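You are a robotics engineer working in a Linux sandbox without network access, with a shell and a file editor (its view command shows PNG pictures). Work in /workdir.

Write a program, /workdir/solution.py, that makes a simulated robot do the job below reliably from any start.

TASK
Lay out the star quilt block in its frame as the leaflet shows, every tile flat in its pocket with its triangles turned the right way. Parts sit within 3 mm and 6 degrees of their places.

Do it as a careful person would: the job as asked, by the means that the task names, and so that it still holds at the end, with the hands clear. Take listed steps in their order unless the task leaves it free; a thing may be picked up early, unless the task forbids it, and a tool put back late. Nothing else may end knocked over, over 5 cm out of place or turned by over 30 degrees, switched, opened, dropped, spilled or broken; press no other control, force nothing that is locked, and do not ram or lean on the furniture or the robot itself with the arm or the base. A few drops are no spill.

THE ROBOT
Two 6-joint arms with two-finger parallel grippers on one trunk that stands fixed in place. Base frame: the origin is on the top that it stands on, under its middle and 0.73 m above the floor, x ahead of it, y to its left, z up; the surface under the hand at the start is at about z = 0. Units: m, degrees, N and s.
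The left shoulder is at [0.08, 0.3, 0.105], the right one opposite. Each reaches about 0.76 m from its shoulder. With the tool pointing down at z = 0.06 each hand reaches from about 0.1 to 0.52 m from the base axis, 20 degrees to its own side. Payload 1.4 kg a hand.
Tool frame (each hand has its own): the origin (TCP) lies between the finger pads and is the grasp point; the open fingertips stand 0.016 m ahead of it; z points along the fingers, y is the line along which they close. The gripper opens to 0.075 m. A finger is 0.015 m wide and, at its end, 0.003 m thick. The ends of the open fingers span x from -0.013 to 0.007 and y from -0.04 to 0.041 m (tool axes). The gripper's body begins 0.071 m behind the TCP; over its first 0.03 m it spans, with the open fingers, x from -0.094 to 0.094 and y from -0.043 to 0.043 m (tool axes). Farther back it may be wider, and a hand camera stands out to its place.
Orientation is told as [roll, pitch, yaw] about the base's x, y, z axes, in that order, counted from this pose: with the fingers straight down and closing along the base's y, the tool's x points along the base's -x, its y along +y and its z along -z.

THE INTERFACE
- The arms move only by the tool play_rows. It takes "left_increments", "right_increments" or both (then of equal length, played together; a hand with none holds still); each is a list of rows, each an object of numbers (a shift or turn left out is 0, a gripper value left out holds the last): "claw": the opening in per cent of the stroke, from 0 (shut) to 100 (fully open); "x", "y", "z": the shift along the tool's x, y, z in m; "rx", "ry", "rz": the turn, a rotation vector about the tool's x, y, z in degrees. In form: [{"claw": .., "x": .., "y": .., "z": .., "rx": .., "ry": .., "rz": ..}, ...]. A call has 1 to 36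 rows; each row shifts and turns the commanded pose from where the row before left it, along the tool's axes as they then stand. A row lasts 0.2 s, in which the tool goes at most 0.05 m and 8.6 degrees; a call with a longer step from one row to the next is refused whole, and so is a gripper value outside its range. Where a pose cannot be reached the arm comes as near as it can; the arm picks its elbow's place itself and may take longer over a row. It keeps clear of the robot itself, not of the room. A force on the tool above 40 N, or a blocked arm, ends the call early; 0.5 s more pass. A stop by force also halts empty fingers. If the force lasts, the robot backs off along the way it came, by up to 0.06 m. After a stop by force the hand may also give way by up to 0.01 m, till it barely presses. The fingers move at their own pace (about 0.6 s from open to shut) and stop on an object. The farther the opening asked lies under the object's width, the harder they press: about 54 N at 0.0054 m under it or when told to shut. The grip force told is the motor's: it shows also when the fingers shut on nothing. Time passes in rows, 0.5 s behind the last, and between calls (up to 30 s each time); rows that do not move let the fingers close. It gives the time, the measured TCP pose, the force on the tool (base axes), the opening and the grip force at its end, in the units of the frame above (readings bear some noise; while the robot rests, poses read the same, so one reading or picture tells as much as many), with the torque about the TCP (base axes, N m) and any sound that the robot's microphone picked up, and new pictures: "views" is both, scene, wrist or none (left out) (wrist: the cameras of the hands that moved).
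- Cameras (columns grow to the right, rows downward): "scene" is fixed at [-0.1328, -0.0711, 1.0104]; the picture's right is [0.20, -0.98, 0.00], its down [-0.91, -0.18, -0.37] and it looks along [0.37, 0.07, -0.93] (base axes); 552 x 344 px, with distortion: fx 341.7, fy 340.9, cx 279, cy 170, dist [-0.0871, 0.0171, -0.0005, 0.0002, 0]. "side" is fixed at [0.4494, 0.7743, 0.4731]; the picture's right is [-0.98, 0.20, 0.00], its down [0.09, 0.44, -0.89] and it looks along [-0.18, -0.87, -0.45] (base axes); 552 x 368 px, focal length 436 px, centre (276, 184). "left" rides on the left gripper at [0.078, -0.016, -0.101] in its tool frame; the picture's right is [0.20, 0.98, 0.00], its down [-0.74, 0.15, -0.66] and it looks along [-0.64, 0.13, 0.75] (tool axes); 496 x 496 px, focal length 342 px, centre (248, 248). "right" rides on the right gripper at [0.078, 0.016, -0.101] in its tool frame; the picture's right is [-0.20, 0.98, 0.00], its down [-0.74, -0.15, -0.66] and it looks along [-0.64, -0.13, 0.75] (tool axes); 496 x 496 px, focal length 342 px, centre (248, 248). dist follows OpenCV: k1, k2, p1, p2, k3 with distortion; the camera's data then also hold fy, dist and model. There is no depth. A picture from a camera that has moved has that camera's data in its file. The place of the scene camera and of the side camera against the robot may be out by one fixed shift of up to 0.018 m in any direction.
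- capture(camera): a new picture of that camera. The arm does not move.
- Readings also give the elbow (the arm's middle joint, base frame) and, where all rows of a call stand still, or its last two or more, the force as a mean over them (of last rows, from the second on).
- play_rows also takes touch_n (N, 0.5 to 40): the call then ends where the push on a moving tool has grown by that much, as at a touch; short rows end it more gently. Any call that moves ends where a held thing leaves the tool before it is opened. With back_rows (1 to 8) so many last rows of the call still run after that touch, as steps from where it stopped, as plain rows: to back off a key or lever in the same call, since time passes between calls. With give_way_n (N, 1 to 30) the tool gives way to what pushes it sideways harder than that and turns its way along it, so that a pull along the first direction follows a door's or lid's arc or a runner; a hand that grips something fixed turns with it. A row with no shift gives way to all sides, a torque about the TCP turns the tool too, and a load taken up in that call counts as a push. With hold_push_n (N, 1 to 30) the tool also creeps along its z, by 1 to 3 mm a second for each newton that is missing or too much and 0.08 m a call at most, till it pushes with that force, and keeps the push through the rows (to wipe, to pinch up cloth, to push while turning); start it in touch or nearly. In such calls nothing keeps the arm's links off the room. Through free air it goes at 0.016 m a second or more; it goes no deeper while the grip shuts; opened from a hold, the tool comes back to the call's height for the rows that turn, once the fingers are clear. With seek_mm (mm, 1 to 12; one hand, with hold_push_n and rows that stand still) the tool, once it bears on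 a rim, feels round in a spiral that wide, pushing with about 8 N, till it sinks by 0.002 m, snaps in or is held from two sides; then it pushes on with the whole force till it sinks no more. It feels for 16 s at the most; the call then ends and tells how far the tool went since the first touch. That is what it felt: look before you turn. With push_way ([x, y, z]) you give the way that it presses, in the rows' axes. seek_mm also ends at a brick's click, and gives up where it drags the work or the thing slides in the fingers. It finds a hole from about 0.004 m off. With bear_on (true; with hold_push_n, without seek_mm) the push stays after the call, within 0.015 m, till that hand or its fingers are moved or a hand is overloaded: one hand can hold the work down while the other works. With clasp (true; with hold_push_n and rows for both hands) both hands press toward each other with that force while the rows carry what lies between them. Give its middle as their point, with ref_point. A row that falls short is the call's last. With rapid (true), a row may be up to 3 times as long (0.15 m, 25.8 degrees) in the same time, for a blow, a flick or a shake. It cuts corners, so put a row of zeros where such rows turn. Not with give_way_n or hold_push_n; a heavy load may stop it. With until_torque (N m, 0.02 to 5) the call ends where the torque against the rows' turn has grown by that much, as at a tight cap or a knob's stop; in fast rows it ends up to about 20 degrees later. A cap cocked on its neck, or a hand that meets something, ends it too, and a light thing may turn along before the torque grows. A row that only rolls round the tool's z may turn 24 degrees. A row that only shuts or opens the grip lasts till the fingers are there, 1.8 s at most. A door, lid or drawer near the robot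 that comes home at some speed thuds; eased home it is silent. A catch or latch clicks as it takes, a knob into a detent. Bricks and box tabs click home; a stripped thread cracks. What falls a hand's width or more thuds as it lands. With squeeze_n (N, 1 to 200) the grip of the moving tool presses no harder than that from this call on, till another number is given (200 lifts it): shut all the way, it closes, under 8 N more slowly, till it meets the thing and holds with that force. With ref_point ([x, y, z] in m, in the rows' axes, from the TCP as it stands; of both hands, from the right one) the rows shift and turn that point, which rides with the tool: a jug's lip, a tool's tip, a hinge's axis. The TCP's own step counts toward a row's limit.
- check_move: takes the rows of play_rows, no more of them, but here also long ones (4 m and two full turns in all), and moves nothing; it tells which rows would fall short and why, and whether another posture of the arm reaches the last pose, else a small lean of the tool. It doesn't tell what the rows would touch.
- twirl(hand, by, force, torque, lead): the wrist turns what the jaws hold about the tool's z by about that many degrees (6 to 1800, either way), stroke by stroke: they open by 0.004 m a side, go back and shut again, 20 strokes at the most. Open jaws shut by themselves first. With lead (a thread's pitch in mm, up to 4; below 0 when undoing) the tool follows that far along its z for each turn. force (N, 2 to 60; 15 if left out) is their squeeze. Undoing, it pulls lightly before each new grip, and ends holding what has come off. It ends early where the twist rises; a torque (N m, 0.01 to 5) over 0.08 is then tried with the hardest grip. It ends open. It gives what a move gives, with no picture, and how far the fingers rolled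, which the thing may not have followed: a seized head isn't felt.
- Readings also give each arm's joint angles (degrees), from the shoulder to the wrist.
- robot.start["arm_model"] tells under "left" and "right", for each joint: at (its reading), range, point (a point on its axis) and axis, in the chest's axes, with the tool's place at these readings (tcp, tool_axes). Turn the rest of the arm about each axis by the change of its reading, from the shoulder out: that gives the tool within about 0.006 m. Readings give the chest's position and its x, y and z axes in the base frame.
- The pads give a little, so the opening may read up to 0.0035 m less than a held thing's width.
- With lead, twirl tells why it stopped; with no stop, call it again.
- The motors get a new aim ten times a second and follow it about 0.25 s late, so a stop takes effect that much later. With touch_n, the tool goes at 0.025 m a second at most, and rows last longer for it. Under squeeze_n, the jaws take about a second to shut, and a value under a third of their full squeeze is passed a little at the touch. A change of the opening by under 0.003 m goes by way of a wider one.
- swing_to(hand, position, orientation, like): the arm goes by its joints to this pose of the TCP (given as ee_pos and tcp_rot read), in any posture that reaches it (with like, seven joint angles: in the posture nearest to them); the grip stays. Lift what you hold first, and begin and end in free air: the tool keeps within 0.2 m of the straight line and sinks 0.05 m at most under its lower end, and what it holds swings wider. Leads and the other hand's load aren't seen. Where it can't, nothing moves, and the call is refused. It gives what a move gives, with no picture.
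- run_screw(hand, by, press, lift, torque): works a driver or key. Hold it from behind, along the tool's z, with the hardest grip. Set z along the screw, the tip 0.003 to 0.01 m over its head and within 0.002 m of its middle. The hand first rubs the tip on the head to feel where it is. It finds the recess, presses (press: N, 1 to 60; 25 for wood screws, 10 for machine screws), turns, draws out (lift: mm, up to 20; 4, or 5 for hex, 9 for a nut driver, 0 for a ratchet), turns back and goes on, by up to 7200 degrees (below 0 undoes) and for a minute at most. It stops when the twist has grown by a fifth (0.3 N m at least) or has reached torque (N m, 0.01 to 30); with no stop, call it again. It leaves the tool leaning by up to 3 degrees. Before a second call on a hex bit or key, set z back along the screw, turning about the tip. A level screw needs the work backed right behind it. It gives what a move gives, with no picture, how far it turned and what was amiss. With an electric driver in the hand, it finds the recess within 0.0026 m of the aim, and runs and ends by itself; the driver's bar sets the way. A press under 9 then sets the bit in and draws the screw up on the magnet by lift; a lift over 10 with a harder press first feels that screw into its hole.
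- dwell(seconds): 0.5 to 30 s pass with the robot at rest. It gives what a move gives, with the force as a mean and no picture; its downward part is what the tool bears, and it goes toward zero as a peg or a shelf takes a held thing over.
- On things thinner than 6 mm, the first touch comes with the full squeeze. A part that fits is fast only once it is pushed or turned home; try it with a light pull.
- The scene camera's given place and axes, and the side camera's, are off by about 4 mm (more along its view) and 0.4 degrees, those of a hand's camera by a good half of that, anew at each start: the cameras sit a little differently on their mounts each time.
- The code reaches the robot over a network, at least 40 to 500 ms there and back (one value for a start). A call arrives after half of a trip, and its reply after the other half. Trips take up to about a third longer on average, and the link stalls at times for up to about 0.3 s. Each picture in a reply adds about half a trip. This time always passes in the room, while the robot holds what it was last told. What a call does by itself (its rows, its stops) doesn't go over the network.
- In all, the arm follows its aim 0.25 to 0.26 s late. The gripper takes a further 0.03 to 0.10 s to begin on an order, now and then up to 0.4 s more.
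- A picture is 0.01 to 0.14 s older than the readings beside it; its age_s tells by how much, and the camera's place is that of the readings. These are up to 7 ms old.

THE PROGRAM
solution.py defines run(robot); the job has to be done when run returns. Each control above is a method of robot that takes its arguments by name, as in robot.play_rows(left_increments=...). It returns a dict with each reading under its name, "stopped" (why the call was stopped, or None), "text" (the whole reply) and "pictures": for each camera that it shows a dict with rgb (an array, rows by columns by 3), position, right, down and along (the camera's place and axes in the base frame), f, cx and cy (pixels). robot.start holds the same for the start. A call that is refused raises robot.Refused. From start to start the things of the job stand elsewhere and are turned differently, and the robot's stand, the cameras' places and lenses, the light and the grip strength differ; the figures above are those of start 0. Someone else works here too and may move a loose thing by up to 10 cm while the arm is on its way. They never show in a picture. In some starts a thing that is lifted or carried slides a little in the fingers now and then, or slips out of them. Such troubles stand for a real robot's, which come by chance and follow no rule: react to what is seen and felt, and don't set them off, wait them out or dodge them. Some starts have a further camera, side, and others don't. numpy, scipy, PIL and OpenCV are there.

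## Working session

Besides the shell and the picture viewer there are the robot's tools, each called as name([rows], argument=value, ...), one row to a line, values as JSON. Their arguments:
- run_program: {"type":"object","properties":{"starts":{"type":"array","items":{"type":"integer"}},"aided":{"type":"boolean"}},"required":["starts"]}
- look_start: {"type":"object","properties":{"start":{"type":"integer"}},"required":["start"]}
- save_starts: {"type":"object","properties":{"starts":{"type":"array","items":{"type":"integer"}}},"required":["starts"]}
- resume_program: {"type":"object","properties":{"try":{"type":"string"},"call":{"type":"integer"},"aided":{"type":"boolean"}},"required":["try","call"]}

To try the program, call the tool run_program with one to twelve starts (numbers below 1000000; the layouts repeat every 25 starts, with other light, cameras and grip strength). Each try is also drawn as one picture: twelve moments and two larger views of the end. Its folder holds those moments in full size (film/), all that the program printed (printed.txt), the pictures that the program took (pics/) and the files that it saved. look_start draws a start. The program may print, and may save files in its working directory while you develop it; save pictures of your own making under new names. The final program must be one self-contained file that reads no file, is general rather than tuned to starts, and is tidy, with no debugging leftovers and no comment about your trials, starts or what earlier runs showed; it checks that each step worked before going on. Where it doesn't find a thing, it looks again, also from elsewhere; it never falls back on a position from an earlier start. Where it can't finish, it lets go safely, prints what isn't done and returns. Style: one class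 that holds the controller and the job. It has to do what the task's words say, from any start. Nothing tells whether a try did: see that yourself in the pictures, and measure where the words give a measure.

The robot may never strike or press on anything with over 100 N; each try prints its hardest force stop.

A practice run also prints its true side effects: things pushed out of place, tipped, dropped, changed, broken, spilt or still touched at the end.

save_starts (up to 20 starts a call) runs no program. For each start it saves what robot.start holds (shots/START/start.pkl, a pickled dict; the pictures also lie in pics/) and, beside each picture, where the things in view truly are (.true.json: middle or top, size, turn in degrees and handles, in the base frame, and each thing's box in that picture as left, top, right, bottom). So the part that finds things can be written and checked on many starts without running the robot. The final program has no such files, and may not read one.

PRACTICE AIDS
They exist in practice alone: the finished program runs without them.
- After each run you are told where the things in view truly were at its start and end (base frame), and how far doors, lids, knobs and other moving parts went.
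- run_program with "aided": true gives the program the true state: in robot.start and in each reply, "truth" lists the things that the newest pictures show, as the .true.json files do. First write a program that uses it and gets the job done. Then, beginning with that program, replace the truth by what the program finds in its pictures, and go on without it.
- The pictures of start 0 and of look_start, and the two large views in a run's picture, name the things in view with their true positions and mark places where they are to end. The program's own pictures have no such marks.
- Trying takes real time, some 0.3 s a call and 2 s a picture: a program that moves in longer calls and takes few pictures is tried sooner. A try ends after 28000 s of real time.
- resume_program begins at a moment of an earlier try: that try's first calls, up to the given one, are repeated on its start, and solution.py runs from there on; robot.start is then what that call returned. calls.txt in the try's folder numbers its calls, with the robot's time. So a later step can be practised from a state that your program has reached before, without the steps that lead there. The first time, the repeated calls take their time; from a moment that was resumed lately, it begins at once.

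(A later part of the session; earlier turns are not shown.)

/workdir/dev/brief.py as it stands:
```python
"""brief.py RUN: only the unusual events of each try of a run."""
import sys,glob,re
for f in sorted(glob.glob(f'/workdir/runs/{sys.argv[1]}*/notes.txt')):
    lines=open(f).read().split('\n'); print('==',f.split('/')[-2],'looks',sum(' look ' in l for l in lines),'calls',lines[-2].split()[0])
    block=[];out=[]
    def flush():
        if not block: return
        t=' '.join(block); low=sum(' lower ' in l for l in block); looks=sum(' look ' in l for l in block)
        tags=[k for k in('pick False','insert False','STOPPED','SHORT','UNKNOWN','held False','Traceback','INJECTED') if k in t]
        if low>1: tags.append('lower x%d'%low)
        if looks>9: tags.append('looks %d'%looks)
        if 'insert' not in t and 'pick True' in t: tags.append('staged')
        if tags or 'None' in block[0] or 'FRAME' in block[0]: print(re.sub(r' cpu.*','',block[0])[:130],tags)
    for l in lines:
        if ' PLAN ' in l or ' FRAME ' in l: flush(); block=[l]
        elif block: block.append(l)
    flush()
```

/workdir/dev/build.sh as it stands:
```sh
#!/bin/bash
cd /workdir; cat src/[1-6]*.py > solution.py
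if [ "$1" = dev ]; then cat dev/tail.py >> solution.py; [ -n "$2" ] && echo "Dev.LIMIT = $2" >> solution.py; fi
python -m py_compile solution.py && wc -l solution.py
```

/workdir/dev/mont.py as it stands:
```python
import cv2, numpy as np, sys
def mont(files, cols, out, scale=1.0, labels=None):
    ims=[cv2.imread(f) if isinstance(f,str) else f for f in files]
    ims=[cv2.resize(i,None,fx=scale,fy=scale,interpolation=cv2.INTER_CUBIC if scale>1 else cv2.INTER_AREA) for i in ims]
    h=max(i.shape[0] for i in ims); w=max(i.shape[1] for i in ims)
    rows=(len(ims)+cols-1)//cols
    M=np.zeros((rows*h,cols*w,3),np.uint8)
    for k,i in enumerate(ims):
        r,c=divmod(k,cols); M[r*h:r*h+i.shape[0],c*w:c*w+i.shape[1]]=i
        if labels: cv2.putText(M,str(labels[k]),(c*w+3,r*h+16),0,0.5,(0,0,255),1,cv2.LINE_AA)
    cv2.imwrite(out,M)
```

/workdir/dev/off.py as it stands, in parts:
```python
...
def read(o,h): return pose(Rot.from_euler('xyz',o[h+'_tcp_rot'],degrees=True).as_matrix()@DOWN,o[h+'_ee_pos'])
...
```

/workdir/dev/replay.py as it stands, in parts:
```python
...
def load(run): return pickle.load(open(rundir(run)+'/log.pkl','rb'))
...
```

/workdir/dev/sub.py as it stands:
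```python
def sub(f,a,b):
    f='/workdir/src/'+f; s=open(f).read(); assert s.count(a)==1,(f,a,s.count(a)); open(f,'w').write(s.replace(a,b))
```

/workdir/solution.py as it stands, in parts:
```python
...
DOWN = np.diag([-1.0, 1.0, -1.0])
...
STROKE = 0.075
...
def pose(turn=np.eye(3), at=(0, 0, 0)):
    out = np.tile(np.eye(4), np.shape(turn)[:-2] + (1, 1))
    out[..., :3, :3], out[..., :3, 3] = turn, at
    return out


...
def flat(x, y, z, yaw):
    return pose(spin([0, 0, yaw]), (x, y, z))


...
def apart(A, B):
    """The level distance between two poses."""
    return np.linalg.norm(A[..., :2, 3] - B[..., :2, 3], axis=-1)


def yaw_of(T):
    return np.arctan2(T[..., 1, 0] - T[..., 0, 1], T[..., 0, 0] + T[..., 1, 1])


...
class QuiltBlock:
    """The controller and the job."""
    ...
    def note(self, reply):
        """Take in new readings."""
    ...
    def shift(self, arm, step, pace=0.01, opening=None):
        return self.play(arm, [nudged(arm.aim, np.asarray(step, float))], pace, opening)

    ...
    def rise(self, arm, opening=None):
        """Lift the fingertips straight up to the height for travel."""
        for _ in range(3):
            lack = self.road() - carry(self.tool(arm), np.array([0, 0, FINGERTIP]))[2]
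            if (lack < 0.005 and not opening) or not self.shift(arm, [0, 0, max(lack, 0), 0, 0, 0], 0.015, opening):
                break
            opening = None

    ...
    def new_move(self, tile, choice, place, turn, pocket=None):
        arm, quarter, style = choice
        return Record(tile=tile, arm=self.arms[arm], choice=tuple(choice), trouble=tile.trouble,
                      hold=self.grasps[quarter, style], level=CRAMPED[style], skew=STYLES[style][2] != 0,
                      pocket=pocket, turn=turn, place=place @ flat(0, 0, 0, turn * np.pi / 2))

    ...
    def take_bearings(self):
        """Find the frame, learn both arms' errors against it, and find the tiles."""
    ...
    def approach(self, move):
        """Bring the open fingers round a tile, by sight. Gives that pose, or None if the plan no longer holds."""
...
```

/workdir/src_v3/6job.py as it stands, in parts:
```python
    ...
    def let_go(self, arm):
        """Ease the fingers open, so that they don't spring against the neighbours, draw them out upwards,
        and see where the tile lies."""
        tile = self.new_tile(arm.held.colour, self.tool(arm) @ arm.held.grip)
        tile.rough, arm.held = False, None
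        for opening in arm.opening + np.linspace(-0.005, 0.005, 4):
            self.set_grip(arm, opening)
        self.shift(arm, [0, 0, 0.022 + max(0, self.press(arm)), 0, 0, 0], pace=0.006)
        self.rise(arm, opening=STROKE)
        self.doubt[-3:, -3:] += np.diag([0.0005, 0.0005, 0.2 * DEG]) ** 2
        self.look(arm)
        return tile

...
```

run_program(starts=[74,76,77,78,79,82,83,84], aided=true)

```text
start 74: the program ran to its end; ended at 575 s after 491 calls; force stops 0; side effects: none; picture: runs/023_start74/film.png
truly, at the start (base frame, m): blue pinwheel tile middle [0.222, -0.368, 0.021], turned -5.0 degrees; blue pinwheel tile middle [0.256, -0.439, 0.021], turned -103.0 degrees; blue pinwheel tile middle [0.271, -0.596, 0.01], turned -55.0 degrees; blue pinwheel tile middle [0.382, -0.032, 0.021], turned -91.0 degrees; gold point tile middle [0.153, 0.01, 0.016], turned 8.0 degrees; gold point tile middle [0.382, -0.467, 0.021], turned -72.0 degrees; gold point tile middle [0.222, -0.032, 0.021], turned -93.0 degrees; gold point tile middle [0.317, -0.362, 0.021], turned -86.0 degrees; gold point tile middle [0.155, -0.586, 0.01], turned -142.0 degrees; gold point tile middle [0.174, -0.438, 0.021], turned 168.0 degrees; gold point tile middle [0.256, 0.121, 0.021], turned -83.0 degrees; gold point tile middle [0.302, -0.032, 0.021], turned -89.0 degrees; green square tile middle [0.382, 0.042, 0.021], turned -91.0 degrees; green square tile middle [0.382, -0.368, 0.021], turned 177.0 degrees; green square tile middle [0.302, 0.042, 0.021], turned -178.0 degrees; green square tile middle [0.145, 0.091, 0.016], turned -132.0 degrees
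truly, at the end (base frame, m): blue pinwheel tile middle [0.277, -0.226, 0.029], turned -90.0 degrees; blue pinwheel tile middle [0.276, -0.174, 0.029], turned 180.0 degrees; blue pinwheel tile middle [0.33, -0.173, 0.029], turned 90.0 degrees; blue pinwheel tile middle [0.328, -0.226, 0.029], turned 0.0 degrees; gold point tile middle [0.383, -0.175, 0.029], turned -90.0 degrees; gold point tile middle [0.329, -0.122, 0.029], turned 90.0 degrees; gold point tile middle [0.277, -0.279, 0.029], turned -90.0 degrees; gold point tile middle [0.225, -0.225, 0.029], turned 90.0 degrees; gold point tile middle [0.278, -0.12, 0.029], turned 0.0 degrees; gold point tile middle [0.382, -0.226, 0.029], turned 0.0 degrees; gold point tile middle [0.329, -0.28, 0.029], turned -180.0 degrees; gold point tile middle [0.225, -0.174, 0.029], turned 180.0 degrees; green square tile middle [0.224, -0.121, 0.029], turned 180.0 degrees; green square tile middle [0.382, -0.121, 0.029], turned 180.0 degrees; green square tile middle [0.382, -0.28, 0.029], turned 180.0 degrees; green square tile middle [0.223, -0.279, 0.029], turned 180.0 degrees
The star block is laid out.

start 76: the program ran to its end; ended at 611 s after 522 calls; force stops 0; side effects: none; picture: runs/023_start76/film.png
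truly, at the start (base frame, m): blue pinwheel tile middle [0.179, -0.36, 0.021], turned -175.0 degrees; blue pinwheel tile middle [0.259, -0.449, 0.021], turned -112.0 degrees; blue pinwheel tile middle [0.354, -0.534, 0.021], turned -146.0 degrees; blue pinwheel tile middle [0.381, 0.012, 0.021], turned -66.0 degrees; gold point tile middle [0.126, 0.048, 0.01], turned 132.0 degrees; gold point tile middle [0.382, -0.442, 0.021], turned 4.0 degrees; gold point tile middle [0.222, -0.032, 0.021], turned -93.0 degrees; gold point tile middle [0.302, -0.368, 0.021], turned 2.0 degrees; gold point tile middle [0.159, -0.566, 0.016], turned 93.0 degrees; gold point tile middle [0.16, -0.441, 0.018], turned -18.0 degrees; gold point tile middle [0.255, 0.139, 0.021], turned -41.0 degrees; gold point tile middle [0.302, -0.032, 0.021], turned -89.0 degrees; green square tile middle [0.392, 0.089, 0.021], turned -24.0 degrees; green square tile middle [0.382, -0.368, 0.021], turned 177.0 degrees; green square tile middle [0.302, 0.042, 0.021], turned -178.0 degrees; green square tile middle [0.163, 0.126, 0.019], turned 63.0 degrees
truly, at the end (base frame, m): blue pinwheel tile middle [0.276, -0.174, 0.029], turned 180.0 degrees; blue pinwheel tile middle [0.276, -0.228, 0.029], turned -90.0 degrees; blue pinwheel tile middle [0.328, -0.228, 0.029], turned 0.0 degrees; blue pinwheel tile middle [0.328, -0.175, 0.029], turned 90.0 degrees; gold point tile middle [0.275, -0.28, 0.029], turned -90.0 degrees; gold point tile middle [0.381, -0.227, 0.029], turned 0.0 degrees; gold point tile middle [0.277, -0.122, 0.029], turned 0.0 degrees; gold point tile middle [0.329, -0.121, 0.029], turned 90.0 degrees; gold point tile middle [0.223, -0.175, 0.029], turned 180.0 degrees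; gold point tile middle [0.223, -0.226, 0.029], turned 90.0 degrees; gold point tile middle [0.381, -0.176, 0.029], turned -90.0 degrees; gold point tile middle [0.329, -0.28, 0.029], turned 180.0 degrees; green square tile middle [0.223, -0.122, 0.029], turned 90.0 degrees; green square tile middle [0.38, -0.281, 0.029], turned 180.0 degrees; green square tile middle [0.382, -0.121, 0.029], turned 90.0 degrees; green square tile middle [0.223, -0.28, 0.029], turned -90.0 degrees
The star block is laid out.

start 77: the program ran to its end; ended at 584 s after 535 calls; force stops 0; side effects: none; picture: runs/023_start77/film.png
truly, at the start (base frame, m): blue pinwheel tile middle [0.222, -0.268, 0.021], turned -5.0 degrees; blue pinwheel tile middle [0.301, -0.365, 0.021], turned 4.0 degrees; blue pinwheel tile middle [0.246, -0.514, 0.01], turned 168.0 degrees; blue pinwheel tile middle [0.382, 0.068, 0.021], turned -91.0 degrees; gold point tile middle [0.222, 0.142, 0.021], turned 0.0 degrees; gold point tile middle [0.39, -0.416, 0.021], turned -98.0 degrees; gold point tile middle [0.141, 0.051, 0.01], turned 3.0 degrees; gold point tile middle [0.302, -0.268, 0.021], turned 2.0 degrees; gold point tile middle [0.181, -0.506, 0.01], turned -173.0 degrees; gold point tile middle [0.184, -0.413, 0.021], turned -155.0 degrees; gold point tile middle [0.316, 0.207, 0.021], turned -27.0 degrees; gold point tile middle [0.302, 0.068, 0.021], turned -89.0 degrees; green square tile middle [0.382, 0.142, 0.021], turned -91.0 degrees; green square tile middle [0.382, -0.268, 0.021], turned 177.0 degrees; green square tile middle [0.302, 0.142, 0.021], turned -178.0 degrees; green square tile middle [0.222, 0.216, 0.021], turned -177.0 degrees
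truly, at the end (base frame, m): blue pinwheel tile middle [0.329, -0.075, 0.029], turned 90.0 degrees; blue pinwheel tile middle [0.275, -0.126, 0.029], turned -90.0 degrees; blue pinwheel tile middle [0.328, -0.127, 0.029], turned 0.0 degrees; blue pinwheel tile middle [0.275, -0.073, 0.029], turned -180.0 degrees; gold point tile middle [0.382, -0.075, 0.029], turned -90.0 degrees; gold point tile middle [0.382, -0.128, 0.029], turned 0.0 degrees; gold point tile middle [0.224, -0.073, 0.029], turned 180.0 degrees; gold point tile middle [0.223, -0.127, 0.029], turned 90.0 degrees; gold point tile middle [0.33, -0.022, 0.029], turned 90.0 degrees; gold point tile middle [0.328, -0.179, 0.029], turned 180.0 degrees; gold point tile middle [0.277, -0.022, 0.029], turned 0.0 degrees; gold point tile middle [0.276, -0.18, 0.029], turned -90.0 degrees; green square tile middle [0.222, -0.179, 0.029], turned 180.0 degrees; green square tile middle [0.381, -0.179, 0.029], turned 0.0 degrees; green square tile middle [0.382, -0.021, 0.029], turned 91.0 degrees; green square tile middle [0.223, -0.02, 0.029], turned 90.0 degrees
The star block is laid out.

start 78: the program ran to its end; ended at 660 s after 552 calls; force stops 0; side effects: none; picture: runs/023_start78/film.png
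truly, at the start (base frame, m): blue pinwheel tile middle [0.144, -0.09, 0.016], turned 127.0 degrees; blue pinwheel tile middle [0.288, -0.131, 0.021], turned -85.0 degrees; blue pinwheel tile middle [0.302, -0.216, 0.021], turned -2.0 degrees; blue pinwheel tile middle [0.39, 0.278, 0.021], turned 54.0 degrees; gold point tile middle [0.195, 0.337, 0.021], turned -144.0 degrees; gold point tile middle [0.372, -0.181, 0.021], turned 86.0 degrees; gold point tile middle [0.222, 0.268, 0.021], turned -93.0 degrees; gold point tile middle [0.302, -0.068, 0.021], turned 2.0 degrees; gold point tile middle [0.26, -0.308, 0.01], turned 55.0 degrees; gold point tile middle [0.149, -0.181, 0.016], turned 123.0 degrees; gold point tile middle [0.335, 0.422, 0.021], turned 101.0 degrees; gold point tile middle [0.302, 0.268, 0.021], turned -89.0 degrees; green square tile middle [0.458, 0.36, 0.01], turned -175.0 degrees; green square tile middle [0.382, -0.068, 0.021], turned 177.0 degrees; green square tile middle [0.302, 0.342, 0.021], turned -178.0 degrees; green square tile middle [0.234, 0.431, 0.021], turned 120.0 degrees
truly, at the end (base frame, m): blue pinwheel tile middle [0.275, 0.126, 0.029], turned 180.0 degrees; blue pinwheel tile middle [0.276, 0.074, 0.029], turned -90.0 degrees; blue pinwheel tile middle [0.329, 0.074, 0.029], turned 0.0 degrees; blue pinwheel tile middle [0.327, 0.125, 0.029], turned 90.0 degrees; gold point tile middle [0.222, 0.127, 0.029], turned 180.0 degrees; gold point tile middle [0.275, 0.02, 0.029], turned -89.0 degrees; gold point tile middle [0.329, 0.021, 0.029], turned 180.0 degrees; gold point tile middle [0.38, 0.074, 0.029], turned 0.0 degrees; gold point tile middle [0.223, 0.074, 0.029], turned 90.0 degrees; gold point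 tile middle [0.327, 0.179, 0.029], turned 90.0 degrees; gold point tile middle [0.276, 0.179, 0.029], turned 0.0 degrees; gold point tile middle [0.38, 0.126, 0.029], turned -90.0 degrees; green square tile middle [0.381, 0.179, 0.029], turned 0.0 degrees; green square tile middle [0.381, 0.02, 0.029], turned -180.0 degrees; green square tile middle [0.223, 0.02, 0.029], turned 180.0 degrees; green square tile middle [0.222, 0.179, 0.029], turned -90.0 degrees
The star block is laid out.

start 79: the program ran to its end; ended at 550 s after 512 calls; force stops 0; side effects: none; picture: runs/023_start79/film.png
truly, at the start (base frame, m): blue pinwheel tile middle [0.222, -0.368, 0.021], turned -5.0 degrees; blue pinwheel tile middle [0.302, -0.442, 0.021], turned -180.0 degrees; blue pinwheel tile middle [0.363, -0.518, 0.021], turned -7.0 degrees; blue pinwheel tile middle [0.382, -0.032, 0.021], turned -91.0 degrees; gold point tile middle [0.222, 0.042, 0.021], turned 0.0 degrees; gold point tile middle [0.382, -0.442, 0.021], turned 4.0 degrees; gold point tile middle [0.132, 0.005, 0.01], turned -130.0 degrees; gold point tile middle [0.302, -0.368, 0.021], turned 2.0 degrees; gold point tile middle [0.199, -0.53, 0.021], turned -131.0 degrees; gold point tile middle [0.174, -0.437, 0.021], turned -93.0 degrees; gold point tile middle [0.302, 0.116, 0.021], turned 4.0 degrees; gold point tile middle [0.302, -0.032, 0.021], turned -89.0 degrees; green square tile middle [0.407, 0.087, 0.021], turned -137.0 degrees; green square tile middle [0.386, -0.356, 0.021], turned 24.0 degrees; green square tile middle [0.302, 0.042, 0.021], turned -178.0 degrees; green square tile middle [0.217, 0.131, 0.021], turned -53.0 degrees
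truly, at the end (base frame, m): blue pinwheel tile middle [0.275, -0.226, 0.029], turned -90.0 degrees; blue pinwheel tile middle [0.276, -0.173, 0.029], turned -180.0 degrees; blue pinwheel tile middle [0.329, -0.174, 0.029], turned 90.0 degrees; blue pinwheel tile middle [0.329, -0.226, 0.029], turned 0.0 degrees; gold point tile middle [0.224, -0.174, 0.029], turned -180.0 degrees; gold point tile middle [0.381, -0.225, 0.029], turned 0.0 degrees; gold point tile middle [0.223, -0.225, 0.029], turned 90.0 degrees; gold point tile middle [0.275, -0.279, 0.029], turned -90.0 degrees; gold point tile middle [0.329, -0.278, 0.029], turned 180.0 degrees; gold point tile middle [0.329, -0.121, 0.029], turned 90.0 degrees; gold point tile middle [0.275, -0.121, 0.029], turned 0.0 degrees; gold point tile middle [0.381, -0.174, 0.029], turned -90.0 degrees; green square tile middle [0.223, -0.121, 0.029], turned 180.0 degrees; green square tile middle [0.223, -0.279, 0.029], turned 90.0 degrees; green square tile middle [0.382, -0.12, 0.029], turned 90.0 degrees; green square tile middle [0.382, -0.279, 0.029], turned -90.0 degrees
The star block is laid out.

start 82: the program ran to its end; ended at 530 s after 495 calls; force stops 0; side effects: none; picture: runs/023_start82/film.png
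truly, at the start (base frame, m): blue pinwheel tile middle [0.226, -0.381, 0.021], turned -32.0 degrees; blue pinwheel tile middle [0.302, -0.442, 0.021], turned -180.0 degrees; blue pinwheel tile middle [0.329, -0.558, 0.017], turned -10.0 degrees; blue pinwheel tile middle [0.373, -0.037, 0.021], turned 131.0 degrees; gold point tile middle [0.134, 0.01, 0.01], turned -39.0 degrees; gold point tile middle [0.403, -0.459, 0.021], turned 39.0 degrees; gold point tile middle [0.222, -0.032, 0.021], turned -93.0 degrees; gold point tile middle [0.302, -0.368, 0.021], turned 2.0 degrees; gold point tile middle [0.177, -0.588, 0.01], turned 42.0 degrees; gold point tile middle [0.143, -0.443, 0.016], turned -53.0 degrees; gold point tile middle [0.302, 0.116, 0.021], turned 4.0 degrees; gold point tile middle [0.302, -0.032, 0.021], turned -89.0 degrees; green square tile middle [0.391, 0.056, 0.021], turned -154.0 degrees; green square tile middle [0.372, -0.356, 0.021], turned 53.0 degrees; green square tile middle [0.292, 0.028, 0.021], turned 177.0 degrees; green square tile middle [0.191, 0.085, 0.021], turned -45.0 degrees
truly, at the end (base frame, m): blue pinwheel tile middle [0.33, -0.226, 0.029], turned 0.0 degrees; blue pinwheel tile middle [0.277, -0.226, 0.029], turned -91.0 degrees; blue pinwheel tile middle [0.278, -0.174, 0.029], turned 180.0 degrees; blue pinwheel tile middle [0.33, -0.174, 0.029], turned 90.0 degrees; gold point tile middle [0.277, -0.121, 0.029], turned 0.0 degrees; gold point tile middle [0.382, -0.228, 0.029], turned 0.0 degrees; gold point tile middle [0.328, -0.28, 0.029], turned 180.0 degrees; gold point tile middle [0.331, -0.122, 0.029], turned 90.0 degrees; gold point tile middle [0.225, -0.225, 0.029], turned 90.0 degrees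; gold point tile middle [0.224, -0.174, 0.029], turned 180.0 degrees; gold point tile middle [0.383, -0.175, 0.029], turned -90.0 degrees; gold point tile middle [0.277, -0.279, 0.029], turned -90.0 degrees; green square tile middle [0.225, -0.12, 0.029], turned 180.0 degrees; green square tile middle [0.383, -0.121, 0.029], turned 0.0 degrees; green square tile middle [0.225, -0.279, 0.029], turned 179.0 degrees; green square tile middle [0.382, -0.279, 0.029], turned -90.0 degrees
The star block is laid out.

start 83: the program ran to its end; ended at 653 s after 545 calls; force stops 0; side effects: none; picture: runs/023_start83/film.png
truly, at the start (base frame, m): blue pinwheel tile middle [0.222, -0.068, 0.021], turned -5.0 degrees; blue pinwheel tile middle [0.319, -0.201, 0.021], turned 134.0 degrees; blue pinwheel tile middle [0.317, -0.299, 0.01], turned -50.0 degrees; blue pinwheel tile middle [0.382, 0.268, 0.021], turned -91.0 degrees; gold point tile middle [0.222, 0.342, 0.021], turned 0.0 degrees; gold point tile middle [0.457, -0.17, 0.016], turned 52.0 degrees; gold point tile middle [0.222, 0.268, 0.021], turned -93.0 degrees; gold point tile middle [0.302, -0.068, 0.021], turned 2.0 degrees; gold point tile middle [0.2, -0.269, 0.016], turned -112.0 degrees; gold point tile middle [0.222, -0.142, 0.021], turned -176.0 degrees; gold point tile middle [0.284, 0.438, 0.021], turned 169.0 degrees; gold point tile middle [0.302, 0.268, 0.021], turned -89.0 degrees; green square tile middle [0.396, 0.367, 0.021], turned -158.0 degrees; green square tile middle [0.382, -0.068, 0.021], turned 177.0 degrees; green square tile middle [0.302, 0.342, 0.021], turned -178.0 degrees; green square tile middle [0.193, 0.409, 0.021], turned -176.0 degrees
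truly, at the end (base frame, m): blue pinwheel tile middle [0.329, 0.128, 0.029], turned 90.0 degrees; blue pinwheel tile middle [0.276, 0.074, 0.029], turned -90.0 degrees; blue pinwheel tile middle [0.275, 0.127, 0.029], turned 180.0 degrees; blue pinwheel tile middle [0.329, 0.074, 0.029], turned 0.0 degrees; gold point tile middle [0.276, 0.022, 0.029], turned -90.0 degrees; gold point tile middle [0.38, 0.075, 0.029], turned 0.0 degrees; gold point tile middle [0.382, 0.127, 0.029], turned -90.0 degrees; gold point tile middle [0.277, 0.181, 0.029], turned 0.0 degrees; gold point tile middle [0.223, 0.074, 0.029], turned 90.0 degrees; gold point tile middle [0.329, 0.022, 0.029], turned 180.0 degrees; gold point tile middle [0.328, 0.179, 0.029], turned 90.0 degrees; gold point tile middle [0.224, 0.128, 0.029], turned 180.0 degrees; green square tile middle [0.382, 0.179, 0.029], turned 180.0 degrees; green square tile middle [0.381, 0.022, 0.029], turned -179.0 degrees; green square tile middle [0.223, 0.18, 0.029], turned 180.0 degrees; green square tile middle [0.222, 0.022, 0.029], turned 0.0 degrees
The star block is laid out.

start 84: the program ran to its end; ended at 634 s after 552 calls; force stops 0; side effects: none; picture: runs/023_start84/film.png
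truly, at the start (base frame, m): blue pinwheel tile middle [0.222, -0.268, 0.021], turned -5.0 degrees; blue pinwheel tile middle [0.302, -0.342, 0.021], turned -180.0 degrees; blue pinwheel tile middle [0.337, -0.464, 0.017], turned -144.0 degrees; blue pinwheel tile middle [0.382, 0.068, 0.021], turned -91.0 degrees; gold point tile middle [0.188, 0.137, 0.021], turned 144.0 degrees; gold point tile middle [0.444, -0.379, 0.018], turned -43.0 degrees; gold point tile middle [0.222, 0.068, 0.021], turned -93.0 degrees; gold point tile middle [0.302, -0.268, 0.021], turned 2.0 degrees; gold point tile middle [0.255, -0.502, 0.01], turned 159.0 degrees; gold point tile middle [0.202, -0.384, 0.021], turned 154.0 degrees; gold point tile middle [0.322, 0.238, 0.021], turned -73.0 degrees; gold point tile middle [0.284, 0.069, 0.021], turned 83.0 degrees; green square tile middle [0.444, 0.154, 0.018], turned -22.0 degrees; green square tile middle [0.382, -0.268, 0.021], turned 177.0 degrees; green square tile middle [0.317, 0.154, 0.021], turned 155.0 degrees; green square tile middle [0.222, 0.216, 0.021], turned -177.0 degrees
truly, at the end (base frame, m): blue pinwheel tile middle [0.327, -0.126, 0.029], turned 0.0 degrees; blue pinwheel tile middle [0.326, -0.072, 0.029], turned 90.0 degrees; blue pinwheel tile middle [0.274, -0.125, 0.029], turned -90.0 degrees; blue pinwheel tile middle [0.274, -0.073, 0.029], turned 180.0 degrees; gold point tile middle [0.327, -0.019, 0.029], turned 90.0 degrees; gold point tile middle [0.327, -0.178, 0.029], turned -180.0 degrees; gold point tile middle [0.274, -0.02, 0.029], turned 0.0 degrees; gold point tile middle [0.223, -0.126, 0.029], turned 90.0 degrees; gold point tile middle [0.38, -0.073, 0.029], turned -90.0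 degrees; gold point tile middle [0.276, -0.179, 0.029], turned -90.0 degrees; gold point tile middle [0.222, -0.074, 0.029], turned -180.0 degrees; gold point tile middle [0.381, -0.125, 0.029], turned 0.0 degrees; green square tile middle [0.381, -0.177, 0.029], turned -179.0 degrees; green square tile middle [0.222, -0.178, 0.029], turned -180.0 degrees; green square tile middle [0.222, -0.02, 0.029], turned -90.0 degrees; green square tile middle [0.379, -0.02, 0.029], turned 180.0 degrees
The star block is laid out.
```

```bash
cd /workdir/dev; cp good_v3.py ../solution.py; python t61.py 023; python brief.py 023 | grep -v staged | grep -v FRAME | cut -c1-170
```

```text
('B', 1) n 24 towards neighbour: creep 0.00 sd 0.00 hand 0.05 sd 0.17  width 43.0 force 48
('B', 2) n 24 towards neighbour: creep 0.00 sd 0.00 hand -0.01 sd 0.16  width 43.4 force 19
('B', 3) n 24 towards neighbour: creep 0.24 sd 0.32 hand -1.10 sd 0.65  width 46.6 force 0
('B', 4) n 24 towards neighbour: creep -0.00 sd 0.02 hand 0.67 sd 0.67  width 46.6 force 0
('B', 5) n 24 towards neighbour: creep 0.00 sd 0.00 hand 0.20 sd 0.70  width 75.0 force 0
('J', 1) n 18 towards neighbour: creep -0.00 sd 0.03 hand 0.01 sd 0.35  width 43.7 force 6
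('J', 2) n 18 towards neighbour: creep 0.33 sd 0.27 hand -1.36 sd 0.63  width 47.7 force 0
('J', 3) n 18 towards neighbour: creep 0.00 sd 0.02 hand 1.11 sd 0.96  width 47.7 force 0
('J', 4) n 18 towards neighbour: creep 0.00 sd 0.00 hand -0.01 sd 0.53  width 74.8 force 0
('Q', 1) n 20 towards neighbour: creep -0.00 sd 0.02 hand -0.16 sd 0.36  width 43.0 force 54
('Q', 2) n 20 towards neighbour: creep 0.00 sd 0.02 hand 0.05 sd 0.17  width 43.3 force 23
('Q', 3) n 20 towards neighbour: creep 0.10 sd 0.22 hand -0.54 sd 0.73  width 45.2 force 9
('Q', 4) n 20 towards neighbour: creep 0.00 sd 0.18 hand 0.03 sd 0.62  width 46.9 force 0
('Q', 5) n 20 towards neighbour: creep 0.01 sd 0.02 hand 0.65 sd 0.76  width 46.9 force 0
('Q', 6) n 20 towards neighbour: creep 0.00 sd 0.00 hand 0.00 sd 0.67  width 74.9 force 0
('S', 1) n 15 towards neighbour: creep 0.15 sd 0.14 hand -0.47 sd 0.46  width 47.3 force 0
('S', 2) n 15 towards neighbour: creep 0.00 sd 0.00 hand 0.27 sd 0.92  width 47.3 force 0
('S', 3) n 15 towards neighbour: creep 0.00 sd 0.00 hand 0.10 sd 0.80  width 74.8 force 0
== 023_start74 looks 111 calls 490
28 PLAN blue right (270.2 -601.2 19.0 y124.8 t0.1) rough  grasp 1 (0, 0, 0) -> (2, 1) ['pick False']
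267 PLAN gold right (156.2 -591.5 19.0 y36.8 t0.1) rough  grasp 2 (0, 0, 0) -> (2, 0) ['pick False']
444 PLAN green right (376.3 -374.6 20.5 y-4.5 t0.0)   grasp 0 (-10, 0, 0) -> (0, 0) ['looks 12']
== 023_start76 looks 118 calls 521
105 PLAN blue right (176.9 -366.0 19.0 y5.2 t0.1) rough  grasp 0 (0, 0, 0) -> (2, 1) ['pick False']
113 PLAN blue right (176.9 -366.0 19.0 y5.2 t0.1) rough  grasp 0 (-10, 0, 0) -> (2, 1) ['pick False']
330 PLAN gold right (254.9 136.6 19.1 y138.2 t0.1) rough  grasp 3 (-20, 0, 0) -> (0, 1) ['lower x2']
439 PLAN green right (161.5 125.0 19.0 y63.3 t0.0) rough  grasp 3 (0, 0, 0) -> (3, 3) ['pick False']
474 PLAN green right (387.2 -371.0 20.2 y86.7 t0.0)   grasp 3 (-10, 0, 0) -> (0, 3) ['looks 12']
== 023_start77 looks 115 calls 534
79 PLAN blue right (251.3 -514.4 19.0 y-12.8 t0.0) rough  grasp 3 (0, 0, 0) -> (1, 2) ['pick False']
315 PLAN gold right (398.0 -421.3 19.0 y81.5 t0.0) rough  grasp 3 (0, 0, 0) -> (0, 2) ['pick False']
483 PLAN green left (393.5 129.6 22.3 y-93.3 t0.0)   grasp 1 (-20, 0, 0) -> (3, 3) ['looks 12']
== 023_start78 looks 121 calls 551
28 PLAN blue left (149.8 -92.3 19.0 y-52.8 t0.1) rough  grasp 3 (0, 0, 0) -> (2, 1) ['pick False']
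33 PLAN blue left (151.0 -93.8 20.6 y-52.7 t11.8)   grasp 3 (0, 0, 0) -> (2, 1) ['lower x2']
176 PLAN gold left (307.7 -66.5 20.4 y-178.2 t0.0)   grasp 2 (-10, 0, 0) -> (0, 2) ['lower x2', 'looks 10']
253 PLAN gold right (156.1 -183.5 19.0 y-56.4 t0.0) rough  grasp 1 (0, 0, 0) -> (3, 2) ['pick False']
410 PLAN gold left (278.5 180.2 28.7 y-179.7 t4.3)  wary grasp 2 ('STRAY', array([-10.,   0.,   0.])) ->  ['pick False']
496 PLAN green left (462.0 362.6 7.4 y-85.2 t0.0)   grasp 2 (0, 0, 0) -> (0, 0) ['pick False']
501 PLAN green left (459.9 363.4 6.7 y-85.0 t0.0)   grasp 2 (0, 0, 0) -> (0, 0) ['looks 13']
== 023_start79 looks 115 calls 511
81 PLAN blue right (315.2 -434.3 19.0 y-1.4 t0.1) rough  grasp 1 (0, 0, 0) -> (2, 1) ['pick False']
369 PLAN green left (410.4 97.4 21.2 y-45.1 t0.0)   grasp 3 (0, 0, 0) -> (3, 0) ['lower x2']
465 PLAN green right (217.5 137.7 23.5 y-140.5 t0.0)   grasp 2 (-10, 0, 0) -> (0, 3) ['looks 12']
== 023_start82 looks 114 calls 494
28 PLAN blue right (321.4 -566.8 19.0 y172.9 t0.0) rough  grasp 1 (0, 0, 0) -> (1, 2) ['pick False']
64 PLAN blue right (195.0 -385.4 18.9 y-68.7 t0.0) rough  grasp 0 (0, 0, 0) -> (1, 1) ['pick False']
249 PLAN gold right (130.6 -448.7 15.6 y128.1 t10.7)   grasp 2 (0, 0, 0) -> (2, 0) ['pick False', 'SHORT']
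442 PLAN green left (383.7 52.7 21.5 y25.9 t0.0)   grasp 0 (-10, 0, 0) -> (3, 0) ['looks 13']
== 023_start83 looks 124 calls 544
116 PLAN blue right (314.8 -281.9 19.0 y-97.2 t0.0) rough  grasp 2 (10, 0, 0) -> (2, 1) ['pick False']
308 PLAN gold right (214.4 -276.0 19.0 y67.8 t0.0) rough  grasp 3 (0, 0, 0) -> (3, 2) ['pick False']
344 PLAN gold right (476.5 -174.5 19.0 y-122.5 t0.0) rough  grasp 2 (-20, 0, 0) -> (0, 2) ['pick False']
368 PLAN gold left (234.1 -101.2 21.2 y101.7 t0.0)   grasp 2 (-10, 0, 0) -> (0, 2) ['lower x2']
496 PLAN green right (393.9 -74.1 19.7 y-4.0 t0.0)   grasp 0 (-10, 0, 0) -> (0, 3) ['looks 12']
== 023_start84 looks 120 calls 551
28 PLAN blue right (334.8 -462.4 19.0 y37.7 t0.0) rough  grasp 2 (0, 0, 0) -> (1, 1) ['pick False']
460 PLAN green left (444.7 161.0 19.1 y-23.0 t0.1) rough  grasp 1 (0, 0, 0) -> (3, 0) ['pick False']
504 PLAN green right (220.9 66.6 20.7 y-1.4 t0.0)   grasp 2 (0, 0, 0) -> (0, 3) ['looks 10']
```

```bash
cd /workdir/dev; cmp good_v3.py ../solution.py && echo "solution.py = good_v3"; python - <<'E'
from replay import *
for want in 'QS':
  print(want); n=0
  for d in sorted(glob.glob('/workdir/runs/023*/')):
    L=load(d.split('/')[-2])
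    for l in open(d+'notes.txt'):
        if 'VARIANT '+want in l and n<14:
            j=int(l.split()[0]); h=list(L[j][1])[0].split('_')[0]; n+=1
            print(' | '.join('cmd %.1f w %.1f f %4.1f dt %.1f'%(list(L[k][1].values())[0][-1]['claw']*.75,L[k][2][h+'_width']*1000,L[k][2][h+'_finger_force'],L[k][2]['clock']-L[k-1][2].get('clock',np.nan)) for k in (range(j+1,j+4) if want=='Q' else [j])))
E
```

```text
solution.py = good_v3
Q
cmd 40.5 w 43.4 f 25.5 dt 0.9 | cmd 43.6 w 44.0 f  3.9 dt 1.4 | cmd 47.0 w 46.8 f  0.0 dt 1.4
cmd 40.2 w 43.1 f 30.7 dt 1.4 | cmd 43.3 w 43.7 f  4.2 dt 1.3 | cmd 46.7 w 46.8 f  0.1 dt 0.9
cmd 40.2 w 43.1 f 30.7 dt 1.3 | cmd 43.3 w 43.7 f  5.6 dt 1.4 | cmd 46.7 w 46.8 f  0.1 dt 0.9
cmd 40.2 w 43.1 f 31.3 dt 1.4 | cmd 43.3 w 43.7 f  4.3 dt 1.3 | cmd 46.7 w 46.8 f  0.0 dt 1.4
cmd 40.5 w 43.4 f 25.5 dt 1.3 | cmd 43.6 w 44.0 f  0.7 dt 1.3 | cmd 47.0 w 47.1 f  0.0 dt 1.3
cmd 40.2 w 43.1 f 31.3 dt 0.9 | cmd 43.3 w 43.7 f  4.7 dt 1.3 | cmd 46.7 w 46.8 f  0.0 dt 1.4
cmd 40.4 w 43.2 f 26.6 dt 1.4 | cmd 43.5 w 43.0 f 46.3 dt 1.3 | cmd 46.9 w 47.1 f  0.1 dt 1.4
cmd 40.4 w 43.2 f 25.9 dt 1.4 | cmd 43.5 w 43.9 f  3.6 dt 1.4 | cmd 46.9 w 46.9 f  0.1 dt 1.4
cmd 40.4 w 43.2 f 21.9 dt 1.3 | cmd 43.5 w 43.9 f  3.3 dt 1.3 | cmd 46.9 w 46.9 f  0.1 dt 1.3
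cmd 40.4 w 43.2 f 21.9 dt 0.8 | cmd 43.5 w 43.9 f  2.0 dt 1.3 | cmd 46.9 w 46.9 f  0.0 dt 1.3
cmd 40.4 w 43.2 f 22.4 dt 0.8 | cmd 43.5 w 43.9 f  2.0 dt 1.3 | cmd 46.9 w 46.9 f  0.2 dt 0.8
cmd 40.4 w 43.2 f 22.6 dt 1.3 | cmd 43.5 w 43.9 f  1.5 dt 1.3 | cmd 46.9 w 46.9 f  0.0 dt 1.3
cmd 40.4 w 43.2 f 22.0 dt 0.8 | cmd 43.5 w 43.9 f  1.9 dt 1.9 | cmd 46.9 w 46.9 f  0.1 dt 0.8
cmd 40.4 w 43.2 f 25.3 dt 1.4 | cmd 43.5 w 56.1 f  7.9 dt 1.6 | cmd 46.9 w 46.9 f  0.0 dt 1.3
S
cmd 47.5 w 47.7 f  0.1 dt nan
cmd 47.5 w 48.0 f  0.2 dt nan
cmd 47.2 w 46.8 f  0.1 dt nan
cmd 47.5 w 47.1 f  0.2 dt nan
cmd 47.5 w 47.1 f  0.0 dt nan
cmd 47.4 w 47.3 f  0.0 dt nan
cmd 47.4 w 47.5 f  0.1 dt nan
cmd 47.4 w 46.9 f  0.1 dt nan
cmd 47.4 w 46.9 f  0.1 dt nan
cmd 47.4 w 47.1 f  0.1 dt nan
cmd 47.4 w 47.7 f  0.1 dt nan
cmd 47.4 w 46.9 f  0.2 dt nan
cmd 47.4 w 46.9 f  0.0 dt nan
cmd 47.4 w 47.6 f  0.1 dt nan
```

```bash
cd /workdir; dev/build.sh; cat >> solution.py <<'E'

def run(robot):
    j = QuiltBlock(robot); j.take_bearings(); arm = j.arms[1]
    tile = min(j.tiles, key=lambda t: apart(t.pose, flat(0.302, -0.368, 0, 0)))
    for _ in range(3):
        q = min(range(4), key=lambda q: abs(yaw_of(tile.pose @ j.grasps[q, 0] @ pose(DOWN))))
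        if j.approach(j.new_move(tile, (1, q, 0), np.eye(4), 0)) is not None: break
    def rows(r, **k):
        o = robot.play_rows(right_increments=r, **k); j.note(o); return o
    def B(o): return min((t['centre'][1] for t in o['truth'] if abs(t['centre'][0] - 0.302) < 0.02 and t['name'][0] == 'b'), default=np.nan) * 1000
    rows([{'claw': 40}]); w = arm.opening
    claw = lambda d: 100 * float(w + d * 1e-3) / STROKE
    def ramp_(ds, **k): return rows([{'claw': claw(d), 'z': 2e-5 * (-1) ** i} for i, d in enumerate(ds)], **k)
    V = {'S fine': lambda: ramp_(np.linspace(-5, 4.4, 34)),
         'soft direct': lambda: (rows([{'claw': 40}], squeeze_n=1), rows([{'claw': claw(4.4)}]))[1],
         'soft ramp': lambda: (rows([{'claw': 40}], squeeze_n=1), ramp_(np.linspace(-1, 4.4, 12)))[1],
         'S': lambda: ramp_(np.linspace(-5, 4.4, 10)),
         'direct moving': lambda: ramp_([4.4, 4.4]),
         'A': lambda: [rows([{'claw': claw(d)}]) for d in (-5, -1.67, 1.67, 5)][-1],
         'S fine 2': lambda: ramp_(np.linspace(-2, 4.4, 34)),
         'direct': lambda: rows([{'claw': claw(4.4)}])}
    for name, f in V.items():
        o = rows([{'claw': 40}], squeeze_n=200); b0 = B(o)
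        for _ in range(25):
            j.shift(arm, [0, -0.0015, 0, 0, 0, 0]); o = rows([{'x': 0}])
            if B(o) < b0 - 0.5: break
        b0, y0 = B(o), arm.read[1, 3]
        o = f(); print(name, 'pushed', round(b0 - B(o)), 'hand %.1f' % ((arm.read[1, 3] - y0) * 1000), 'w %.1f' % (arm.opening * 1000), 'at', b0)
    j.rise(arm, opening=STROKE)
E
python -m py_compile solution.py
```

```text
1528 solution.py
```

run_program(starts=[79], aided=true)

```text
start 79: the program ran to its end; ended at 198 s after 188 calls; force stops 0; side effects: none; picture: runs/024_start79/film.png
truly, at the start (base frame, m): blue pinwheel tile middle [0.222, -0.368, 0.021], turned -5.0 degrees; blue pinwheel tile middle [0.302, -0.442, 0.021], turned -180.0 degrees; blue pinwheel tile middle [0.363, -0.518, 0.021], turned -7.0 degrees; blue pinwheel tile middle [0.382, -0.032, 0.021], turned -91.0 degrees; gold point tile middle [0.222, 0.042, 0.021], turned 0.0 degrees; gold point tile middle [0.382, -0.442, 0.021], turned 4.0 degrees; gold point tile middle [0.132, 0.005, 0.01], turned -130.0 degrees; gold point tile middle [0.302, -0.368, 0.021], turned 2.0 degrees; gold point tile middle [0.199, -0.53, 0.021], turned -131.0 degrees; gold point tile middle [0.174, -0.437, 0.021], turned -93.0 degrees; gold point tile middle [0.302, 0.116, 0.021], turned 4.0 degrees; gold point tile middle [0.302, -0.032, 0.021], turned -89.0 degrees; green square tile middle [0.407, 0.087, 0.021], turned -137.0 degrees; green square tile middle [0.386, -0.356, 0.021], turned 24.0 degrees; green square tile middle [0.302, 0.042, 0.021], turned -178.0 degrees; green square tile middle [0.217, 0.131, 0.021], turned -53.0 degrees
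truly, at the end (base frame, m): blue pinwheel tile middle [0.222, -0.368, 0.021], turned -5.0 degrees; blue pinwheel tile middle [0.305, -0.531, 0.021], turned -178.0 degrees; blue pinwheel tile middle [0.363, -0.518, 0.021], turned -7.0 degrees; blue pinwheel tile middle [0.382, -0.032, 0.021], turned -91.0 degrees; gold point tile middle [0.222, 0.042, 0.021], turned 0.0 degrees; gold point tile middle [0.382, -0.442, 0.021], turned 4.0 degrees; gold point tile middle [0.132, 0.005, 0.01], turned -130.0 degrees; gold point tile middle [0.3, -0.468, 0.021], turned 2.0 degrees; gold point tile middle [0.199, -0.53, 0.021], turned -131.0 degrees; gold point tile middle [0.174, -0.437, 0.021], turned -93.0 degrees; gold point tile middle [0.302, 0.116, 0.021], turned 4.0 degrees; gold point tile middle [0.302, -0.032, 0.021], turned -89.0 degrees; green square tile middle [0.407, 0.087, 0.021], turned -137.0 degrees; green square tile middle [0.386, -0.356, 0.021], turned 24.0 degrees; green square tile middle [0.302, 0.042, 0.021], turned -178.0 degrees; green square tile middle [0.217, 0.131, 0.021], turned -53.0 degrees
S fine pushed 10 hand -2.1 w 46.9 at -444.0
soft direct pushed 9 hand -1.4 w 46.4 at -455.0
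soft ramp pushed 10 hand -1.1 w 47.9 at -466.0
S pushed 9 hand -0.9 w 47.5 at -477.0
direct moving pushed 7 hand -0.2 w 46.9 at -488.0
A pushed 8 hand -0.9 w 48.1 at -497.0
S fine 2 pushed 9 hand -1.6 w 46.9 at -506.0
direct pushed 9 hand 0.1 w 46.9 at -516.0
```

```bash
cd /workdir; cp solution.py dev/rel_exp2.py; cp dev/good_v3.py solution.py
```

```text
(no output)
```

```bash
cd /workdir/dev; cat > moved.py <<'E'
"""moved.py RUNS: things that turned up at a new place where no hand had been (aided runs)."""
from replay import *
runs=0
for pat in sys.argv[1:]:
  for d in sorted(glob.glob(f'/workdir/runs/{pat}*/log.pkl')):
    L=pickle.load(open(d,'rb')); runs+=1
    known=[]; path=[]; frames=set(); out=[]
    for i,(n,k,o) in enumerate(L):
        for h in('left','right'):
            if o.get(h+'_width',1)<0.056: path.append(o[h+'_ee_pos'][:2])
        for t in o.get('truth',[]):
            c=np.array(t['centre'])
            if 'block' in t['name']: frames.add((round(c[0],2),round(c[1],2))); continue
            if c[2]>0.024: continue
            if not any(u['name']==t['name'] and np.hypot(*(np.array(u['centre'])-c)[:2])<0.012 for u in known):
                own=len(path) and np.hypot(*(np.array(path[-40:])-c[:2]).T).min()<0.1
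                if own: known.append(dict(t,own=1)); continue
                known.append(t); cap={'b':4,'go':8,'gr':4}[t['name'][0] if t['name'][0]=='b' else t['name'][:2]]
                if sum(u['name']==t['name'] and 'own' not in u for u in known)>cap: out.append((i,t['name'][:5],t['centre']))
    if out or len(frames)>1: print(d.split('/')[-2],out,frames)
print(runs,'runs')
E
python moved.py 009 010 011 016 018 020 023
```

```text
009_start13 [(393, 'green', [0.282, 0.305, 0.021])] set()
010_start1 [(29, 'blue ', [0.238, -0.502, 0.021])] set()
011_start31 [] {(np.float64(0.54), np.float64(-0.15)), (np.float64(0.3), np.float64(-0.15))}
011_start42 [(134, 'gold ', [0.284, -0.395, 0.021])] set()
011_start45 [(86, 'blue ', [0.236, -0.135, 0.021])] set()
011_start48 [(7, 'blue ', [0.387, 0.157, 0.021])] set()Traceback (most recent call last):
  File "/workdir/dev/moved.py", line 18, in <module>
    known.append(t); cap={'b':4,'go':8,'gr':4}[t['name'][0] if t['name'][0]=='b' else t['name'][:2]]
                         ~~~~~~~~~~~~~~~~~~~~~^^^^^^^^^^^^^^^^^^^^^^^^^^^^^^^^^^^^^^^^^^^^^^^^^^^^^^
KeyError: 'st'
```

```bash
cd /workdir/dev; sed -i "s/if 'block' in t\['name'\]: frames.add((round(c\[0\],2),round(c\[1\],2))); continue/if 'tile' not in t['name']:\n                if 'frame' in t['name']: frames.add((float(round(c[0],2)),float(round(c[1],2))))\n                continue/" moved.py; python moved.py 009 010 011 016 018 020 023 2>&1 | cut -c1-200; python - <<'E'
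from replay import *
print({(t['name'],tuple(t['centre'])) for n,k,o in load('011_start31') for t in o.get('truth',[]) if 'tile' not in t['name']})
E
```

```text
009_start13 [(393, 'green', [0.282, 0.305, 0.021])] set()
010_start1 [(29, 'blue ', [0.238, -0.502, 0.021])] set()
011_start42 [(134, 'gold ', [0.284, -0.395, 0.021])] set()
011_start45 [(86, 'blue ', [0.236, -0.135, 0.021])] set()
011_start48 [(7, 'blue ', [0.387, 0.157, 0.021])] set()
016_start57 [(18, 'green', [0.301, 0.057, 0.021])] set()
016_start59 [(29, 'blue ', [0.227, -0.318, 0.021])] set()
016_start61 [(18, 'gold ', [0.273, 0.078, 0.021])] set()
018_start57 [(273, 'gold ', [0.125, -0.455, 0.01]), (274, 'gold ', [0.104, -0.471, 0.01]), (275, 'gold ', [0.077, -0.492, 0.01])] set()
018_start60 [(27, 'blue ', [0.322, 0.065, 0.021])] set()
020_start63 [(396, 'gold ', [0.334, -0.244, 0.021])] {(0.3, 0.0)}
020_start65 [(19, 'green', [0.304, 0.179, 0.021])] {(0.3, -0.05)}
020_start69 [(31, 'blue ', [0.12, 0.035, 0.01])] set()
61 runs
{('star block leaflet', (0.535, -0.15, 0.133)), ('block frame', (0.302, -0.15, 0.019))}
```

```bash
cd /workdir/dev && python - <<'E'
from sub import sub
sub('../src/6job.py','''"""Ease the fingers open, so that they don't spring against the neighbours, draw them out upwards,
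        and see where the tile lies."""''','''"""Ease the fingers open in small steps, as the neighbours stand close, draw them out upwards,
        and see where the tile lies."""''')
E
cd ..; dev/build.sh; diff solution.py dev/good_v3.py; cp solution.py dev/good_v4.py; grep -n -E 'open\(|pickle|truth|import |print\(' solution.py
```

```text
1528 solution.py
1367c1367
<         """Ease the fingers open in small steps, as the neighbours stand close, draw them out upwards,
---
>         """Ease the fingers open, so that they don't spring against the neighbours, draw them out upwards,
8:from types import SimpleNamespace as Record
10:import cv2
11:import numpy as np
12:from scipy.optimize import linear_sum_assignment
13:from scipy.spatial.transform import Rotation
1515:            print("The robot refused a call:", refusal)
1522:            print(f"Not done: the {pocket.colour} tile in row {pocket.row + 1}, column {pocket.column + 1}.")
1524:            print("The star block is laid out.")
```

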